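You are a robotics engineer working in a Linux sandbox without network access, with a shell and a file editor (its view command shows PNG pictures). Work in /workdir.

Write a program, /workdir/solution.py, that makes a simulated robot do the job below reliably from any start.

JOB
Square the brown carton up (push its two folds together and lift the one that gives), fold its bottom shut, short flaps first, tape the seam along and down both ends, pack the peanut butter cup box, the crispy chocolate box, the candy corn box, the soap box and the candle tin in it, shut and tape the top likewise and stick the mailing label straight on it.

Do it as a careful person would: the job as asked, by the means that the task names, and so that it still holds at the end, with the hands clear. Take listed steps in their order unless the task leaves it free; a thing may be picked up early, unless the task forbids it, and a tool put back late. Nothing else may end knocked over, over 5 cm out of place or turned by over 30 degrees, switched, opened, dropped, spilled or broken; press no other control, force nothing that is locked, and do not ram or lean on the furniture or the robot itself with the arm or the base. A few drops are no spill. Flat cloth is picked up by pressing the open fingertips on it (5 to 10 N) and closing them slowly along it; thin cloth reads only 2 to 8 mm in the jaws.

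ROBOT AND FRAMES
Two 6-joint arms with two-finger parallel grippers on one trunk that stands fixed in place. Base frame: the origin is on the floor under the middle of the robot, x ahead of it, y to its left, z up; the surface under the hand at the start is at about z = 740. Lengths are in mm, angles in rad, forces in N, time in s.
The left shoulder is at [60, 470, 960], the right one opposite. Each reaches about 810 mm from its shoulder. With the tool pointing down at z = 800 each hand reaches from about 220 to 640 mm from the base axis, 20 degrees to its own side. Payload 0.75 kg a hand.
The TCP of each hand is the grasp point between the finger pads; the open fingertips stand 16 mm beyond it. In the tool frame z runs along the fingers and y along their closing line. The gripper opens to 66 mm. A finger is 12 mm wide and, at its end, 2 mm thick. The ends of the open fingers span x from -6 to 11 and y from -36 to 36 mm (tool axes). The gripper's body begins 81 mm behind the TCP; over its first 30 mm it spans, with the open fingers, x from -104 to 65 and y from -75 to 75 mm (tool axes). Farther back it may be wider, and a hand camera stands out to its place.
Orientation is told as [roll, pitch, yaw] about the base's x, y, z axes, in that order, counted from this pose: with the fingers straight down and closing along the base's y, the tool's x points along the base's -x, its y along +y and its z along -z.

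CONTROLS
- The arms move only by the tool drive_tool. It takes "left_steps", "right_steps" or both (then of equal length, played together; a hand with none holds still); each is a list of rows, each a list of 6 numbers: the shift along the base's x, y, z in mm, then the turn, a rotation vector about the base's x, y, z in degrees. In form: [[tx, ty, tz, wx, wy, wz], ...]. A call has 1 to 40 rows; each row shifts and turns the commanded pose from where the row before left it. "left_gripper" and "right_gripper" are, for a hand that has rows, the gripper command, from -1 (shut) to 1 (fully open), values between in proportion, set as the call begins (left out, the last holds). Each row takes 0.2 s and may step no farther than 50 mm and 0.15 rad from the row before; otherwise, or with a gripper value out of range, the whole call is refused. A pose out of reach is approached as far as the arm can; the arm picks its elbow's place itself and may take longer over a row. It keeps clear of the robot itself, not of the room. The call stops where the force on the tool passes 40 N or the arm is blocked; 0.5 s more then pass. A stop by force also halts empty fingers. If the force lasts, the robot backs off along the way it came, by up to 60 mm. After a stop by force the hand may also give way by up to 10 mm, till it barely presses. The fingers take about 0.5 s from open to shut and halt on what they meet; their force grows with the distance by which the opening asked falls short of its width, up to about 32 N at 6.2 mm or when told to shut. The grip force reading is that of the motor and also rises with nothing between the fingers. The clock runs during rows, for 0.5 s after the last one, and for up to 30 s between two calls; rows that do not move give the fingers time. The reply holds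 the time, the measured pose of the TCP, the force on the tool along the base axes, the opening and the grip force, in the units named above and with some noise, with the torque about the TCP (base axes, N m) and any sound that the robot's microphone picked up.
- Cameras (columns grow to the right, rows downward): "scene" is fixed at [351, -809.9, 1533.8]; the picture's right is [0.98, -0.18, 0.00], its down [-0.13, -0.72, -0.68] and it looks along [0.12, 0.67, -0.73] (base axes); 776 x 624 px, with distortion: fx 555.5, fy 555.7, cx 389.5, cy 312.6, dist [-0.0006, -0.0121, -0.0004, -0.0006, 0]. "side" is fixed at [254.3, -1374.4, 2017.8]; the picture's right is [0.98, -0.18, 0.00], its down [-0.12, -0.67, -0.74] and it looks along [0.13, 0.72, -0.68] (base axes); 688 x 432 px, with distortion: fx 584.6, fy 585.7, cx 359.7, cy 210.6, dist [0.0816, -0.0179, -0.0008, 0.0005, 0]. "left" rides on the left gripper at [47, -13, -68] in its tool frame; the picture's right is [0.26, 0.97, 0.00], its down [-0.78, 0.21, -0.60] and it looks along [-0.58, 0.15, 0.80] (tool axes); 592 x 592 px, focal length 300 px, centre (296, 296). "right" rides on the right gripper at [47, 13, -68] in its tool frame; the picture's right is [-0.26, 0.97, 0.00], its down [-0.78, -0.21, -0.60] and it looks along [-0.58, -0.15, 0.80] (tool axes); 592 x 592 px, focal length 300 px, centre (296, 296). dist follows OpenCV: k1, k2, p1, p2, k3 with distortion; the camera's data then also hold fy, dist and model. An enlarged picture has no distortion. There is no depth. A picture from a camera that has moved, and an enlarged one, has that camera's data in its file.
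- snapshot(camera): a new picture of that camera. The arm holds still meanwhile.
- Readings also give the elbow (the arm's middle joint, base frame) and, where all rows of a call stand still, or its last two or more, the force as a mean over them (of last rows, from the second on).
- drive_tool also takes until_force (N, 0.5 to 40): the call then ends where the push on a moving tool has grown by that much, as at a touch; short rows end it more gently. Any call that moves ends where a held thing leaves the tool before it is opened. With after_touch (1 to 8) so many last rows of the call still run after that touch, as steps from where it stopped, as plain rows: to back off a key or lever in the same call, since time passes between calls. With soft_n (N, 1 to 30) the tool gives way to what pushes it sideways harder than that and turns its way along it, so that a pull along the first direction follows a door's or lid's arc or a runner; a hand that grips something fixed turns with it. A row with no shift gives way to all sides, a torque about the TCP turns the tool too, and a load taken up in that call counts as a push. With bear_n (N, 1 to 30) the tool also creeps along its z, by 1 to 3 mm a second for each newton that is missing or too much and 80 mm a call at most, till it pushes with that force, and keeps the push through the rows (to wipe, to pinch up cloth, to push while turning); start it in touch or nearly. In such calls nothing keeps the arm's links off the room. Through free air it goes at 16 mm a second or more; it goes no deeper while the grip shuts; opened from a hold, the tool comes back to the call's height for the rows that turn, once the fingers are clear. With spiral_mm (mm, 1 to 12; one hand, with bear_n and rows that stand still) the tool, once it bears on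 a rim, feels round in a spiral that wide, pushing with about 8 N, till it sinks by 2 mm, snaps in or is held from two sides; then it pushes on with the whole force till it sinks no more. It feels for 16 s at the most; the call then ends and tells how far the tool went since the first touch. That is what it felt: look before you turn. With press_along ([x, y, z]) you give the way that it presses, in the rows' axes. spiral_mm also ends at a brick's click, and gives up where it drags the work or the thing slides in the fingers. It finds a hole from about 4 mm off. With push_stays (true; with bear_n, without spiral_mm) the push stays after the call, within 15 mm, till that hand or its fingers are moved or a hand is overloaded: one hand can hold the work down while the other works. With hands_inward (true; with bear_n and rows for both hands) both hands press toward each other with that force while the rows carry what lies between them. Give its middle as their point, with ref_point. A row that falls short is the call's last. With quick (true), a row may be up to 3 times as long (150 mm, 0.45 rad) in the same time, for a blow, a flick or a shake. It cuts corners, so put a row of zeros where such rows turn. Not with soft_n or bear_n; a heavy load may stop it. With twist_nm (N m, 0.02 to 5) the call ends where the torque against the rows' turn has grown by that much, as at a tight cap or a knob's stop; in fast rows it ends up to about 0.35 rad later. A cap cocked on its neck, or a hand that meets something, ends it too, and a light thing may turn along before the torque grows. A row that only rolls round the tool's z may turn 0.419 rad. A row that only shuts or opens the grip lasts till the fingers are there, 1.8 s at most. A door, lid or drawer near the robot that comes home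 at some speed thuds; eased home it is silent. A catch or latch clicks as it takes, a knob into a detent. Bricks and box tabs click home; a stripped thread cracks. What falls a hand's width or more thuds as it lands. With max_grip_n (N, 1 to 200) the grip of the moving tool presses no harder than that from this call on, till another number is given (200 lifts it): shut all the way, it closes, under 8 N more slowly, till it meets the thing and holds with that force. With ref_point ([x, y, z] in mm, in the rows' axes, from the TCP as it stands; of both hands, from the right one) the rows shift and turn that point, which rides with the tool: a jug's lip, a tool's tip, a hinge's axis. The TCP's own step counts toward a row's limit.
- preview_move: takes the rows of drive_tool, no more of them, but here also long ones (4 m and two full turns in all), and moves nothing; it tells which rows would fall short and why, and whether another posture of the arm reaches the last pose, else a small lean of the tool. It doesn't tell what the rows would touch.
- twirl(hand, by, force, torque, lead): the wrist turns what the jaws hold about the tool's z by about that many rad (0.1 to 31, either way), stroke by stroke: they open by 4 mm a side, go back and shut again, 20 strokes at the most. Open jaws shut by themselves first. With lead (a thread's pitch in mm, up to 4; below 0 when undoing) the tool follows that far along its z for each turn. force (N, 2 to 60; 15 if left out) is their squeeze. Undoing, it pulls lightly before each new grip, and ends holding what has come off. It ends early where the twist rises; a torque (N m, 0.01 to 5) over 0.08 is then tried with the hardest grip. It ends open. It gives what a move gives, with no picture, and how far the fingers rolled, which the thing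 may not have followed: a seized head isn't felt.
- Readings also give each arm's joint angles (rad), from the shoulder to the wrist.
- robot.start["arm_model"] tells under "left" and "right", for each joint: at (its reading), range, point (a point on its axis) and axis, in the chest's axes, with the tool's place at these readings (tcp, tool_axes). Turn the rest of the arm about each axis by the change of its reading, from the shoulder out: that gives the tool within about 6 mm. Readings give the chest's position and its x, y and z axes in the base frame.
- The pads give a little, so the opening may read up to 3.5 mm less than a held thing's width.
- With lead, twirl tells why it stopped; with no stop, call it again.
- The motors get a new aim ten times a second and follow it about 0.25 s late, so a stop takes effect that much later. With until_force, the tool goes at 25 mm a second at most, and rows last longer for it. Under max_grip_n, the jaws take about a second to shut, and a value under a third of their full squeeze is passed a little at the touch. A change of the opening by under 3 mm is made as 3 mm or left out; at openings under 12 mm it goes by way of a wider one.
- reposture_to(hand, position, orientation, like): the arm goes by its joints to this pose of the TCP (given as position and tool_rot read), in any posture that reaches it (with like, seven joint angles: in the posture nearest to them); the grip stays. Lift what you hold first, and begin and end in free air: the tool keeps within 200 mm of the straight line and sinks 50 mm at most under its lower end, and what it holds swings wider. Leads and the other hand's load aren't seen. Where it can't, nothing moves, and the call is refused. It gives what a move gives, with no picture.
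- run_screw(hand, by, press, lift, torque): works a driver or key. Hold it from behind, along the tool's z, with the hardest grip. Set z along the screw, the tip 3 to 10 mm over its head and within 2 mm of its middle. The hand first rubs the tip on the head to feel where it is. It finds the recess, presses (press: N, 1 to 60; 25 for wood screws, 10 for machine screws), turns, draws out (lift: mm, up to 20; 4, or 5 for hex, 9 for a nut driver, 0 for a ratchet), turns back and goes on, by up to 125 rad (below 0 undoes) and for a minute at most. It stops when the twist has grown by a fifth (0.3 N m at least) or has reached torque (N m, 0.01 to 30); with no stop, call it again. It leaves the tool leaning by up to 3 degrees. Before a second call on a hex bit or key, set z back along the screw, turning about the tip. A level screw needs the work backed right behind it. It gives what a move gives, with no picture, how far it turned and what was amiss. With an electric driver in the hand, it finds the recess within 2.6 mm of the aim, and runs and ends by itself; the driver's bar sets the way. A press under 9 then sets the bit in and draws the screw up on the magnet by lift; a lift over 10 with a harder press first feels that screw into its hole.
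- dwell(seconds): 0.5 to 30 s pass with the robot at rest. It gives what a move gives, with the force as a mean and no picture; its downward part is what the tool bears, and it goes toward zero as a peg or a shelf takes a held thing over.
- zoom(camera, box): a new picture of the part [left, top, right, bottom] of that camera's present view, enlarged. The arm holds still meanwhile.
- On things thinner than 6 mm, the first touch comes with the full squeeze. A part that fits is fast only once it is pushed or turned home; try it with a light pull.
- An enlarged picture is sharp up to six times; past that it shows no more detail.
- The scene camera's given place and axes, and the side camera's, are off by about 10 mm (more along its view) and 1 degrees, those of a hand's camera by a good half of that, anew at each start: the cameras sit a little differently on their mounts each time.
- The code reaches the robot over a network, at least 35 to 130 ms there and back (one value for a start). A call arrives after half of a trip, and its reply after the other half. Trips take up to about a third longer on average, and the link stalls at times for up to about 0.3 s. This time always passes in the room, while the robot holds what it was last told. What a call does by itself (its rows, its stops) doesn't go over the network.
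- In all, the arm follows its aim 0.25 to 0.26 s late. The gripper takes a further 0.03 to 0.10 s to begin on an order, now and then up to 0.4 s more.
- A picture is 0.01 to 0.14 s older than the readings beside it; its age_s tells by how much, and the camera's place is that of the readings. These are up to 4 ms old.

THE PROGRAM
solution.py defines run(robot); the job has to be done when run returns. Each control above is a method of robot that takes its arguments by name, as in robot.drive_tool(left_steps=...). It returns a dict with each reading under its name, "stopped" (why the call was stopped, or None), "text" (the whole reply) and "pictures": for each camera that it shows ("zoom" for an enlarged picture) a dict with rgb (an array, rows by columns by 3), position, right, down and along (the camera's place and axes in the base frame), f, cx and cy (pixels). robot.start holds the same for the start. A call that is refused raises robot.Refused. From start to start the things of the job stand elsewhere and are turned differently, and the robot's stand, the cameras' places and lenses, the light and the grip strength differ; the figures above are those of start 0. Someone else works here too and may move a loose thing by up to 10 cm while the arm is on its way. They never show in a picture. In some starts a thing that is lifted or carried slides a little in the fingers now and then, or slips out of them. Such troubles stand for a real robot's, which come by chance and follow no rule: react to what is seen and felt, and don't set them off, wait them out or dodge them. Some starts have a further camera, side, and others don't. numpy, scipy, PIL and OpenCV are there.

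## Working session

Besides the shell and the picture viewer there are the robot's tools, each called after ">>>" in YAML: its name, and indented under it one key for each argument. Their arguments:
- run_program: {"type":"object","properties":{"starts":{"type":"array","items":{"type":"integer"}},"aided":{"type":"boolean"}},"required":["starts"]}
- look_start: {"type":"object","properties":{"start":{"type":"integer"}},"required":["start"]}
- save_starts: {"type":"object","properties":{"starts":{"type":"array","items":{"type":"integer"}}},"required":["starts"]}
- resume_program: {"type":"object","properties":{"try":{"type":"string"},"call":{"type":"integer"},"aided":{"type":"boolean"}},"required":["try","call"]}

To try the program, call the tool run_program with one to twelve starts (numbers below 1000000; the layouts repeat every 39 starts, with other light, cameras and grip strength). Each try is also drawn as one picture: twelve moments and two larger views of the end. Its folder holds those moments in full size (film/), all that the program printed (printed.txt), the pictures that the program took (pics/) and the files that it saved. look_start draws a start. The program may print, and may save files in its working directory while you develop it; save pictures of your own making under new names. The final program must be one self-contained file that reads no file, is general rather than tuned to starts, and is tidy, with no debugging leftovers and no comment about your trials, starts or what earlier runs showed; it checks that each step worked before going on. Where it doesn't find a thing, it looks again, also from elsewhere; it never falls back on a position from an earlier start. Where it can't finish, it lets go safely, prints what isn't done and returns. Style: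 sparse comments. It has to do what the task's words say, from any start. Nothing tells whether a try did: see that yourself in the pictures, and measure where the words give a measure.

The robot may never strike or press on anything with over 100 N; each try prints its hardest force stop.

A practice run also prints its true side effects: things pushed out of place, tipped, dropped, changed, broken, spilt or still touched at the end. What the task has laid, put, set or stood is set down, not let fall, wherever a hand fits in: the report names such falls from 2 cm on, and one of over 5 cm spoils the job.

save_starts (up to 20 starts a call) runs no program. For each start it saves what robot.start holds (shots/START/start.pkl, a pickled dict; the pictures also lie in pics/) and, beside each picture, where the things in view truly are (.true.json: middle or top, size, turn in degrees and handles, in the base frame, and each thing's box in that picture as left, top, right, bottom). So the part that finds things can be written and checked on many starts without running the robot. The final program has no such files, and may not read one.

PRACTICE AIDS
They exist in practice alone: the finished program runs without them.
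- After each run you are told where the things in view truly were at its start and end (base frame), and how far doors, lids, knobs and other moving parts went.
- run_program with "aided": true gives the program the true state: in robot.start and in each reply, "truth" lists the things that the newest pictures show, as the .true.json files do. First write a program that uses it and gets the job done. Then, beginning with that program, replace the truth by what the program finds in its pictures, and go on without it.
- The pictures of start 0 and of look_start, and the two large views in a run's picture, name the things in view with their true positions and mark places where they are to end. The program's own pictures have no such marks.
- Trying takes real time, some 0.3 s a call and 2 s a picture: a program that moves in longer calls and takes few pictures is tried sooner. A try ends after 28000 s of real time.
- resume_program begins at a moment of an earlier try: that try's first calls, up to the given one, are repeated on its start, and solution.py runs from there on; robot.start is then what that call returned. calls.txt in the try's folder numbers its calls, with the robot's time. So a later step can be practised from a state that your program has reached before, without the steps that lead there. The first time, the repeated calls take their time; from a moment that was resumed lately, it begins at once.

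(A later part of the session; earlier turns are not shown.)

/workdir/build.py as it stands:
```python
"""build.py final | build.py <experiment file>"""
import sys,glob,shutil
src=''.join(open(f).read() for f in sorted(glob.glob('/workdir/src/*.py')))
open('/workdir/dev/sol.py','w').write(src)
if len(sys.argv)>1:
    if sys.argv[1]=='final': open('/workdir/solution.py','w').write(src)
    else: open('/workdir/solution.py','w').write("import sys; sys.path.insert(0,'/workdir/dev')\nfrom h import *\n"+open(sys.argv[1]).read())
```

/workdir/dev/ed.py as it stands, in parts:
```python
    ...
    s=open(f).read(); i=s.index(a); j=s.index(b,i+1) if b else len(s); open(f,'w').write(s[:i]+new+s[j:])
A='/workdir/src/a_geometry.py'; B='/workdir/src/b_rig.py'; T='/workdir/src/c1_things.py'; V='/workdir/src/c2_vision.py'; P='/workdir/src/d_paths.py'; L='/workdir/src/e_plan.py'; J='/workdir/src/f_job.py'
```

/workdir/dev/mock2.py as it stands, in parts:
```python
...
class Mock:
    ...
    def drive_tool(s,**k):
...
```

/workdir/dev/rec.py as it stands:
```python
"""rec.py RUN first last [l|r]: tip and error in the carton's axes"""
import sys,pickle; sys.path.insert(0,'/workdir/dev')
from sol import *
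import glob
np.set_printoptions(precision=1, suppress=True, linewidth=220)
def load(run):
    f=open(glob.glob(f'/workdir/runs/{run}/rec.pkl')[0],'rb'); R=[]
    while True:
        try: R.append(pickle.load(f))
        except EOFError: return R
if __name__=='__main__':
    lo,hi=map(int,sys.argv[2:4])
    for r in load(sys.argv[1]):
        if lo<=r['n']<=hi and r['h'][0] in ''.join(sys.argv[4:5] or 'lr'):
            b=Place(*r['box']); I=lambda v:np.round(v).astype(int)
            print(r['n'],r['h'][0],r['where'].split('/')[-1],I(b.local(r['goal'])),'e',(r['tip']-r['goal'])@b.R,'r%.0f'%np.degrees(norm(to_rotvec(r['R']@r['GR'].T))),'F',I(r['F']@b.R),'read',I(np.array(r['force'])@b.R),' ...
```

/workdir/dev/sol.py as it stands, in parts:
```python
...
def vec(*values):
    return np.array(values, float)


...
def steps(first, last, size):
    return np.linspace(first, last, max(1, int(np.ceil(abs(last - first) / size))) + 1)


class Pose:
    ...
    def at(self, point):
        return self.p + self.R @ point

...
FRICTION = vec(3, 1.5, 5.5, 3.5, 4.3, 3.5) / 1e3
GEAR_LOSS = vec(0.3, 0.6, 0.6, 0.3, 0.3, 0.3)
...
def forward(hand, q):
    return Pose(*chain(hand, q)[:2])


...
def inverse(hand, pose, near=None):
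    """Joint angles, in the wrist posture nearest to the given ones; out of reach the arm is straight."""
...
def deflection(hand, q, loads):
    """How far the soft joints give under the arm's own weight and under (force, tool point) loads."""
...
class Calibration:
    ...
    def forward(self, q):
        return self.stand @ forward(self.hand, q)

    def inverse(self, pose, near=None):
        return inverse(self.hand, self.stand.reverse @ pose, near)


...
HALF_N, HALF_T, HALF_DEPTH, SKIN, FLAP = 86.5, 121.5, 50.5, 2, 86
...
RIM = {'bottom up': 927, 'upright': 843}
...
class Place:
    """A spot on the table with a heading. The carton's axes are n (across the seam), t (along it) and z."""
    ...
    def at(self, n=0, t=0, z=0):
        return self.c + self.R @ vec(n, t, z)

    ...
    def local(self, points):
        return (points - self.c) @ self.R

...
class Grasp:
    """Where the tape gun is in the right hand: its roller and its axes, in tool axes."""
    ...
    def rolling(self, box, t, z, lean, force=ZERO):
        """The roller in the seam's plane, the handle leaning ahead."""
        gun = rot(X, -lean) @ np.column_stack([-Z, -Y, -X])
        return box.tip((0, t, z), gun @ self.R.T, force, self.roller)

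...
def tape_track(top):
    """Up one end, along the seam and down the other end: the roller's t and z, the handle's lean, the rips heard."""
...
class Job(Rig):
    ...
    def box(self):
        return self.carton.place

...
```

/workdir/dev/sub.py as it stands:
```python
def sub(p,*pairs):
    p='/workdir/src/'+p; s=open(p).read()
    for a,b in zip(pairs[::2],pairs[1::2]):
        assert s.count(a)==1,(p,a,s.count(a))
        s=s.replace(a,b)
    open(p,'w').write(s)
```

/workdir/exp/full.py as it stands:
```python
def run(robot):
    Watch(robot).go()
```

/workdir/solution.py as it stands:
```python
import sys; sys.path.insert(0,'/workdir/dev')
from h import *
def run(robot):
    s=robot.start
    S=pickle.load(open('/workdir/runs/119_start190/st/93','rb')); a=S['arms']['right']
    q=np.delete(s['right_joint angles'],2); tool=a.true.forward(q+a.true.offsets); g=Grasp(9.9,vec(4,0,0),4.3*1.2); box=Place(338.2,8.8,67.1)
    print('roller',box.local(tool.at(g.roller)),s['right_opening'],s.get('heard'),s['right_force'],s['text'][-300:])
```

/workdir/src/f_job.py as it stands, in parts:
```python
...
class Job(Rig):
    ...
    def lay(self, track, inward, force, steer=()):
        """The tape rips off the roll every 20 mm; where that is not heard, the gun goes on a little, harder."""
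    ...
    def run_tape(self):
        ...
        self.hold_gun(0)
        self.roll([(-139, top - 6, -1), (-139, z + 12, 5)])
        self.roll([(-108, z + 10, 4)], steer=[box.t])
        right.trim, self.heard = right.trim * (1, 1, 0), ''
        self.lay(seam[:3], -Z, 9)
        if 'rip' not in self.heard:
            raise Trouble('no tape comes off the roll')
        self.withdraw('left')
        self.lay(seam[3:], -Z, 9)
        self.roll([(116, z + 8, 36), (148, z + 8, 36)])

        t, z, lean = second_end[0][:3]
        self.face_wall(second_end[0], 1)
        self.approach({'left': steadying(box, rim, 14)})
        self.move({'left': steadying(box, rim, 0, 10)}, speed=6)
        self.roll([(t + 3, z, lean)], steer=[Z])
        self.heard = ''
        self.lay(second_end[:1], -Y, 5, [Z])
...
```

>>> resume_program:
  try: "118_start190"
  call: 147

```text
start 190: the program ran to its end; ended at 328 s after 0 calls; force stops 0; side effects: parcel gun is still touched; picture: runs/121_start190/film.png
truly, at the start (base frame, mm): brown carton middle [364.0, 151.0, 742.0], turned -66.0 degrees; peanut butter cup box middle [626.0, 501.0, 760.0], turned -10.0 degrees; brown carton inside top [323.0, 133.0, 829.0], turned -66.0 degrees; crispy chocolate box middle [611.0, 409.0, 759.0], turned -8.0 degrees; candy corn box middle [493.0, 523.0, 761.0], turned -13.0 degrees; soap box middle [482.0, 431.0, 761.0], turned -10.0 degrees; candle tin middle [397.0, 484.0, 764.0], turned -100.0 degrees; mailing label middle [448.0, -359.0, 821.0], turned -80.0 degrees; brown carton back bottom flap middle [348.0, -43.0, 752.0], turned to 0.0 degrees (shut 90.0, open 0.0); brown carton front bottom flap middle [278.0, 112.0, 742.0], turned to -0.0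 degrees (shut 90.0, open 0.0); brown carton left bottom flap middle [267.0, 146.0, 749.0], turned to 0.0 degrees (shut 90.0, open 0.0); brown carton right bottom flap middle [366.0, -73.0, 745.0], turned to 0.2 degrees (shut 90.0, open 0.0); brown carton back wall middle [433.0, -4.0, 752.0], turned to 178.0 degrees (shut 90.0, open 0.0); brown carton left wall middle [349.0, 183.0, 749.0], turned to 2.0 degrees (shut 90.0, open 0.0); treat board middle [525.0, 472.0, 743.0], turned -100.0 degrees; brown carton right wall middle [448.0, -36.0, 745.0], turned to 2.0 degrees (shut 90.0, open 0.0)
truly, at the end (base frame, mm): brown carton middle [304.0, -67.0, 876.0], turned -22.0 degrees; peanut butter cup box middle [626.0, 501.0, 760.0], turned -10.0 degrees; brown carton inside top [337.0, 14.0, 921.0], turned -22.0 degrees; crispy chocolate box middle [611.0, 409.0, 759.0], turned -8.0 degrees; candy corn box middle [493.0, 523.0, 761.0], turned -13.0 degrees; soap box middle [482.0, 431.0, 761.0], turned -10.0 degrees; candle tin middle [397.0, 484.0, 764.0], turned -100.0 degrees; mailing label middle [448.0, -359.0, 821.0], turned -80.0 degrees; black tape gun middle [200.0, 67.0, 1085.0], turned -29.0 degrees; brown carton left bottom flap middle [267.0, 41.0, 920.0], turned to 93.9 degrees (shut 90.0, open 0.0); brown carton left wall middle [228.0, 59.0, 876.0], turned to 87.7 degrees (shut 90.0, open 0.0); brown carton front bottom flap middle [321.0, -27.0, 927.0], turned to 90.3 degrees (shut 90.0, open 0.0); brown carton back bottom flap middle [360.0, 51.0, 927.0], turned to 90.4 degrees (shut 90.0, open 0.0); brown carton back wall middle [376.0, 91.0, 876.0], turned to 92.3 degrees (shut 90.0, open 0.0); brown carton right bottom flap middle [414.0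, -16.0, 920.0], turned to 94.0 degrees (shut 90.0, open 0.0); brown carton left top flap middle [228.0, 59.0, 786.0], turned to -0.0 degrees (shut 90.0, open 0.0)
truly, parts that move: brown carton back bottom flap turns from 90 (shut) to 0 (open) degrees: 0 at the start, -1.2 to 90.4 on the way, 90.4 at the end; brown carton front bottom flap turns from 90 (shut) to 0 (open) degrees: -0 at the start, -0 to 90.5 on the way, 90.3 at the end; brown carton left bottom flap turns from 90 (shut) to 0 (open) degrees: 0 at the start, -0.3 to 154.9 on the way, 93.9 at the end; brown carton right bottom flap turns from 90 (shut) to 0 (open) degrees: 0.2 at the start, 0 to 155.2 on the way, 94 at the end; brown carton back wall turns from 90 (shut) to 0 (open) degrees: 178 at the start, 45 to 178 on the way, 92.3 at the end; brown carton left wall turns from 90 (shut) to 0 (open) degrees: 2 at the start, 2 to 135 on the way, 87.7 at the end; brown carton right wall turns from 90 (shut) to 0 (open) degrees: 2 at the start, 2 to 135 on the way, 87.7 at the end; brown carton left top flap turns from 90 (shut) to 0 (open) degrees: 0 at the start, 0 to 0 on the way, -0 at the end
roller [ -4.5 114.2 940.3] 23.4 rip [1.9, -5.2, 3.1] 51, -0.654, 1.173, 0.358]
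right_elbow: [57.0, -295.9, 1211.1]
left joints allow a turn about the tool's z of: [3.491, -2.618]
right joints allow a turn about the tool's z of: [2.618, -3.316]
chest position: [-0.0, 0.1, 960.0]
chest axes: [[1.0, 0.0, 0.0], [0.0, 1.0, 0.0], [0.0, 0.0, 1.0]]
heard: rip
```

```bash
cd /workdir && cat > exp/p1.py <<'EOF'
def run(robot):
    s=robot.start
    S=pickle.load(open('/workdir/runs/119_start190/st/93','rb')); a=S['arms']['right']; g=Grasp(9.9,vec(4,0,0),4.3*1.2); box=Place(338.2,8.8,67.1)
    for d in [(0,-3),(0,-3),(0,-3)]+[(-3,0)]*9:
        s=robot.drive_tool(right_steps=[[*(d[0]*box.t+d[1]*Z).round(1),0,0,0]])
        q=np.delete(s['right_joint angles'],2); tool=a.true.forward(q+a.true.offsets)
        print(d,box.local(tool.at(g.roller)),s['right_opening'],s.get('heard'),s['right_force'])
EOF
python3 build.py exp/p1.py
```

```text
(no output)
```

>>> resume_program:
  try: "118_start190"
  call: 147

```text
start 190: the program ran to its end; ended at 338 s after 12 calls; force stops 0; side effects: parcel gun is still touched; picture: runs/122_start190/film.png
truly, at the start (base frame, mm): brown carton middle [364.0, 151.0, 742.0], turned -66.0 degrees; peanut butter cup box middle [626.0, 501.0, 760.0], turned -10.0 degrees; brown carton inside top [323.0, 133.0, 829.0], turned -66.0 degrees; crispy chocolate box middle [611.0, 409.0, 759.0], turned -8.0 degrees; candy corn box middle [493.0, 523.0, 761.0], turned -13.0 degrees; soap box middle [482.0, 431.0, 761.0], turned -10.0 degrees; candle tin middle [397.0, 484.0, 764.0], turned -100.0 degrees; mailing label middle [448.0, -359.0, 821.0], turned -80.0 degrees; brown carton back bottom flap middle [348.0, -43.0, 752.0], turned to 0.0 degrees (shut 90.0, open 0.0); brown carton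 front bottom flap middle [278.0, 112.0, 742.0], turned to -0.0 degrees (shut 90.0, open 0.0); brown carton left bottom flap middle [267.0, 146.0, 749.0], turned to 0.0 degrees (shut 90.0, open 0.0); brown carton right bottom flap middle [366.0, -73.0, 745.0], turned to 0.2 degrees (shut 90.0, open 0.0); brown carton back wall middle [433.0, -4.0, 752.0], turned to 178.0 degrees (shut 90.0, open 0.0); brown carton left wall middle [349.0, 183.0, 749.0], turned to 2.0 degrees (shut 90.0, open 0.0); treat board middle [525.0, 472.0, 743.0], turned -100.0 degrees; brown carton right wall middle [448.0, -36.0, 745.0], turned to 2.0 degrees (shut 90.0, open 0.0)
truly, at the end (base frame, mm): brown carton middle [304.0, -67.0, 876.0], turned -22.0 degrees; peanut butter cup box middle [626.0, 501.0, 760.0], turned -10.0 degrees; brown carton inside top [337.0, 14.0, 921.0], turned -22.0 degrees; crispy chocolate box middle [611.0, 409.0, 759.0], turned -8.0 degrees; candy corn box middle [493.0, 523.0, 761.0], turned -13.0 degrees; soap box middle [482.0, 431.0, 761.0], turned -10.0 degrees; candle tin middle [397.0, 484.0, 764.0], turned -100.0 degrees; mailing label middle [448.0, -359.0, 821.0], turned -80.0 degrees; black tape gun middle [217.0, 59.0, 1079.0], turned -43.0 degrees; brown carton left bottom flap middle [267.0, 41.0, 920.0], turned to 93.9 degrees (shut 90.0, open 0.0); brown carton left wall middle [228.0, 59.0, 876.0], turned to 87.7 degrees (shut 90.0, open 0.0); brown carton back bottom flap middle [360.0, 51.0, 927.0], turned to 90.3 degrees (shut 90.0, open 0.0); brown carton front bottom flap middle [321.0, -27.0, 927.0], turned to 90.3 degrees (shut 90.0, open 0.0); brown carton back wall middle [376.0, 91.0, 876.0], turned to 92.3 degrees (shut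 90.0, open 0.0); brown carton right bottom flap middle [414.0, -16.0, 920.0], turned to 94.0 degrees (shut 90.0, open 0.0); brown carton left top flap middle [228.0, 59.0, 786.0], turned to -0.0 degrees (shut 90.0, open 0.0)
truly, parts that move: brown carton back bottom flap turns from 90 (shut) to 0 (open) degrees: 0 at the start, 0 to 90.4 on the way, 90.3 at the end; brown carton front bottom flap turns from 90 (shut) to 0 (open) degrees: -0 at the start, -0 to 90.3 on the way, 90.3 at the end; brown carton left bottom flap turns from 90 (shut) to 0 (open) degrees: 0 at the start, 0 to 93.9 on the way, 93.9 at the end; brown carton right bottom flap turns from 90 (shut) to 0 (open) degrees: 0.2 at the start, 0.2 to 94 on the way, 94 at the end; brown carton back wall turns from 90 (shut) to 0 (open) degrees: 178 at the start, 92.3 to 178 on the way, 92.3 at the end; brown carton left wall turns from 90 (shut) to 0 (open) degrees: 2 at the start, 2 to 87.7 on the way, 87.7 at the end; brown carton right wall turns from 90 (shut) to 0 (open) degrees: 2 at the start, 2 to 2 on the way, 2 at the end; brown carton left top flap turns from 90 (shut) to 0 (open) degrees: -0 at the start, -0 to -0 on the way, -0 at the end
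(0, -3) [ -4.2 114.5 939.3] 23.4 None [0.6, -3.3, 5.2]
(0, -3) [ -2.8 115.  939.8] 23.4 None [-0.1, -2.0, 7.3]
(0, -3) [ -0.6 116.2 938.2] 23.7 rip [1.2, 4.2, 9.7]
(-3, 0) [  0.7 117.4 938.2] 23.7 None [-0.5, 6.7, 12.2]
(-3, 0) [  0.6 117.4 938.1] 23.7 None [-1.2, 7.2, 12.0]
(-3, 0) [  0.9 117.6 938.2] 23.7 None [-0.8, 6.8, 11.7]
(-3, 0) [  0.7 112.3 935.8] 24.0 None [-0.4, 5.1, 9.5]
(-3, 0) [ -1.4 107.2 931.4] 24.6 None [0.0, 5.7, 8.8]
(-3, 0) [ -1.7 106.7 930.9] 24.6 None [-0.1, 7.5, 9.8]
(-3, 0) [ -2.1 102.7 929.7] 24.6 None [-1.2, 6.2, 8.7]
(-3, 0) [ -2.1 101.7 929.1] 24.6 None [-1.4, 7.0, 9.7]
(-3, 0) [ -2.4  96.8 928.2] 24.6 None [0.6, 6.6, 7.8]
```

```bash
cd /workdir && cat > /tmp/p.py <<'EOF'
import sys,pickle; sys.path.insert(0,'/workdir/dev')
from sol import *
np.set_printoptions(precision=1, suppress=True, linewidth=220)
for name,box,top in (('190 bottom',Place(338.2,8.8,67.1),RIM['bottom up']+SKIN),('191 bottom',Place(380,-10,60),RIM['bottom up']+SKIN),('nominal top',Place(392,-18,59),RIM['upright']+SKIN)):
    g=Grasp(9.9,vec(4,0,0),4.3*1.2)
    print(name)
    for pt in tape_track(top)[1][1::2]:
        o=[]
        for F in (9,10.3,11.6,14):
            goal=g.rolling(box,*pt[:3],-F*Z); q=inverse('right',goal)
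            for share in steps(1,0.5,0.04):
                give=deflection('right',q,g.loads+[(-share*goal.F,g.roller)]); ahead=np.sign(-give)*(FRICTION+GEAR_LOSS*np.abs(give))-give
                if np.abs(ahead[:5]).max()<.105: break
            give=deflection('right',q,g.loads+[(-goal.F,g.roller)])
            d=forward('right',q-give).at(g.roller)-goal.at(g.roller)
            o.append(f'{F}:{share:.2f} {d@box.R}')
        print('  ',pt[0],' '.join(o),(-give*1000).round())
EOF
./py /tmp/p.py; grep -n "^FRICTION\|^GEAR_LOSS\|^STIFF" src/*.py; sed -n '/^def deflection/,/^def /p' src/a_geometry.py src/b_rig.py | head -20
```

```text
190 bottom
   -83 9:1.00 [-2.1 -1.9  3.8] 10.3:1.00 [-3.3 -1.8  1.2] 11.6:1.00 [-4.5 -1.7 -1.3] 14:1.00 [-6.8 -1.5 -6. ] [ -0.   0.  11.  -6.   9. -12.]
   -20 9:1.00 [-1.8  2.5  2.6] 10.3:1.00 [-3.1  3.4 -0.1] 11.6:1.00 [-4.3  4.4 -2.8] 14:1.00 [-6.6  6.3 -7.7] [-0.  1. 12.  8. 10. 25.]
   50 9:1.00 [-1.4  5.8  1.6] 10.3:1.00 [-2.5  7.4 -1.2] 11.6:1.00 [-3.6  9.  -4.1] 14:1.00 [-5.7 12.  -9.3] [-0. -0. 10. 19.  7. 56.]
   114 9:1.00 [-0.9  8.5  0.6] 10.3:1.00 [-1.9 10.6 -2.5] 11.6:1.00 [-2.9 12.7 -5.7] 14:1.00 [ -4.8  16.6 -11.4] [-0. -2.  8. 27.  3. 82.]
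191 bottom
   -83 9:1.00 [-2.1 -2.   3.8] 10.3:1.00 [-3.3 -1.9  1.2] 11.6:1.00 [-4.5 -1.8 -1.4] 14:1.00 [-6.8 -1.6 -6.1] [ -0.   0.  11.  -5.  10. -12.]
   -20 9:1.00 [-1.8  2.4  2.8] 10.3:1.00 [-3.   3.4  0.1] 11.6:1.00 [-4.2  4.3 -2.6] 14:1.00 [-6.5  6.1 -7.5] [-0.  1. 12.  9. 10. 25.]
   50 9:1.00 [-1.3  5.8  2. ] 10.3:1.00 [-2.4  7.4 -0.9] 11.6:1.00 [-3.5  9.  -3.8] 14:1.00 [-5.6 12.  -9. ] [-0. -1. 10. 20.  7. 56.]
   114 9:1.00 [-0.9  8.5  1.1] 10.3:1.00 [-1.8 10.6 -2.1] 11.6:1.00 [-2.8 12.7 -5.2] 14:1.00 [ -4.7  16.5 -11. ] [-0. -3.  8. 27.  3. 82.]
nominal top
   -83 9:1.00 [-1.4 -2.   3.8] 10.3:1.00 [-3.  -1.7  1.2] 11.6:1.00 [-4.7 -1.5 -1.4] 14:1.00 [-7.7 -1.  -6.1] [ -0.   0.  11.  -5.   9. -12.]
   -20 9:1.00 [-1.3  2.2  2.9] 10.3:1.00 [-2.9  3.1  0.2] 11.6:1.00 [-4.5  4.  -2.5] 14:1.00 [-7.5  5.6 -7.4] [-0.  1. 12.  8. 10. 25.]
   50 9:1.00 [-0.5  5.8  2.1] 10.3:1.00 [-1.9  7.1 -0.7] 11.6:1.00 [-3.4  8.5 -3.5] 14:1.00 [-6.  11.1 -8.7] [-0. -1. 10. 20.  4. 56.]
   114 9:1.00 [-0.   8.9  1.1] 10.3:1.00 [-1.3 10.7 -2. ] 11.6:1.00 [-2.6 12.6 -5.2] 14:1.00 [ -5.   16.1 -10.9] [-0. -3.  8. 27. -1. 82.]
src/a_geometry.py:113:STIFFNESS = vec(70, 300, 230, 60, 100, 8) * 1e3
src/a_geometry.py:114:FRICTION = vec(3, 1.5, 5.5, 3.5, 4.3, 3.5) / 1e3
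src/a_geometry.py:115:GEAR_LOSS = vec(0.3, 0.6, 0.6, 0.3, 0.3, 0.3)
def deflection(hand, q, loads):
    """How far the soft joints give under the arm's own weight and under (force, tool point) loads."""
    p, R, points, axes = chain(hand, q)
    weights = np.array([points[3]] * 3 + [p - 100 * R[:, 2]] * 3)
    total = -SAG * np.cross(axes, weights - points)[:, 2]
    for force, point in loads:
        total += np.cross(axes, p + R @ point - points) @ force / STIFFNESS
    return total


def shoulder_moment(hand, q, loads=()):
```

```bash
cd /workdir && cat > dev/t28.py <<'EOF'
"""rips per seam point in all recorded passes"""
import sys,glob; sys.path.insert(0,'/workdir/dev')
from rec import *
import collections
pat=collections.Counter(); FZ=collections.defaultdict(list)
for d in sorted(glob.glob('/workdir/runs/*/rec.pkl')):
    run=d.split('/')[-2]
    if int(run[:3])<int(sys.argv[1]): continue
    R=[r for r in load(run) if r['h']=='right' and r['where'].endswith('roll') and r['box'] is not None]
    cur=[];pre=''
    for r in R:
        b=Place(*r['box']); g=b.local(r['goal']); F=r['F']@b.R; n=(r['heard'] or '').count('rip')
        if F[2]<-5:
            cur.append(('' if F[2]<-9.5 else ' ')+str(n)+'S'*('snap' in (r['heard'] or '')))
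            if F[2]>-9.5: FZ[round(g[1])].append((r['force'][2],r['opening'],(r['tip']-r['goal'])[2]))
        elif not cur and abs(F).max()<1 and g[1]<0: pre+=str(n)
        if cur and (g[1]>140):
            pat[pre[-2:]+' |'+''.join(cur)+f' | {n}']+=1; cur=[]; pre=''
for k,v in pat.most_common(): print(v,k)
for t,v in FZ.items(): v=np.array(v); print(t,len(v),np.percentile(v[:,0],(5,50,95)),np.percentile(v[:,1],(5,50,95)),np.percentile(v[:,2],(5,50,95)))
EOF
./py dev/t28.py 110
```

```text
22 00 | 1 1 1 2 2 2 1 2 | 0
13 00 | 1 1 1 2 2 11 1 2 | 0
10 00 | 1 1 1 2 100 200 100 200 | 0
6 00 | 1 1 1 2 2 101 1 2 | 0
5 00 | 1 1 1 2 100 110 100 200 | 0
3 00 | 1 1 1 2 2 100 100 200 | 0
2 00 | 1 1 1 100 200 110 100 200 | 0
2 00 | 1 1 1 2 100 100 200 200 | 0
2 00 | 1 1 1 2 2 100 2 2 | 0
1 00 | 1 1 1 100 100 200 100 200 | 0
1 20 | 000 100 101 100 100 200 100 200 | 0
1 00 | 000 000 000 1 1 1 2 100 110 100 200 | 0
1 00 | 1 1 1 2 100 101 100 200 | 0
1 00 | 1 1 1 100 200 200 100 200 | 0
1 00 | 1 01 1 100 200 101 100 110 | 0
1 00 | 1 1 1 100 200 101 100 200 | 0
1 00 | 1 1 1 2 101 101 1 11 | 0
1 00 | 1 1 1 100 200 100 100 200 | 0
1 00 | 1 1 1 100 100 101 100 110 | 0
1 00 | 1 1 1 2 2 101 1 11 | 0
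1 00 | 1 1 1 2 11 101 1 2 | 0
1 00 | 1 1 1 2 2 101 1 100 | 0
1 00 | 1 1 1 2 11 100 2 2 | 0
1 10 | 000 100 100 200 110 100 200 200 | 0
1 00 | 1 1 1 2 100 200 100 100 | 0
-106 82 [ 5.1  8.  10.4] [21.7 21.8 22. ] [-1.9 -0.5  1.3]
-83 82 [5.6 7.5 9.4] [21.7 21.8 22. ] [-1.6 -0.5  2. ]
-55 82 [5.  7.  8.6] [21.7 21.8 22. ] [-2.  -0.5  2. ]
-20 81 [3.6 5.7 7.8] [21.7 21.8 22. ] [-1.7 -0.4  1.7]
15 81 [2.  3.7 6.4] [21.7 21.8 22. ] [-1.9 -0.4  1.3]
50 81 [1.6 3.1 4.2] [21.7 21.8 22. ] [-2.2 -0.6  1.4]
80 81 [1.3 2.9 4.2] [21.7 21.8 22.2] [-2.4 -0.9  0.7]
114 81 [1.1 2.8 4.2] [21.7 21.9 22.5] [-3.3 -1.3  0.5]
```

```bash
cd /workdir && cat > /tmp/e.py <<'EOF'
from sub import sub
sub('f_job.py', "        self.lay(seam[3:], -Z, 9)\n", "        self.lay(seam[3:], -Z, 11)\n")
EOF
./py /tmp/e.py; python3 build.py exp/full.py; sed -i "s/if F\[2\]<-5:/base=-9.5 if g[1]<-40 or int(run[:3])<123 else -11.5\n        if F[2]<-5:/; s/if F\[2\]<-9.5/if F[2]<base/; s/F\[2\]>-9.5/F[2]>base/" dev/t28.py
```

```text
(no output)
```

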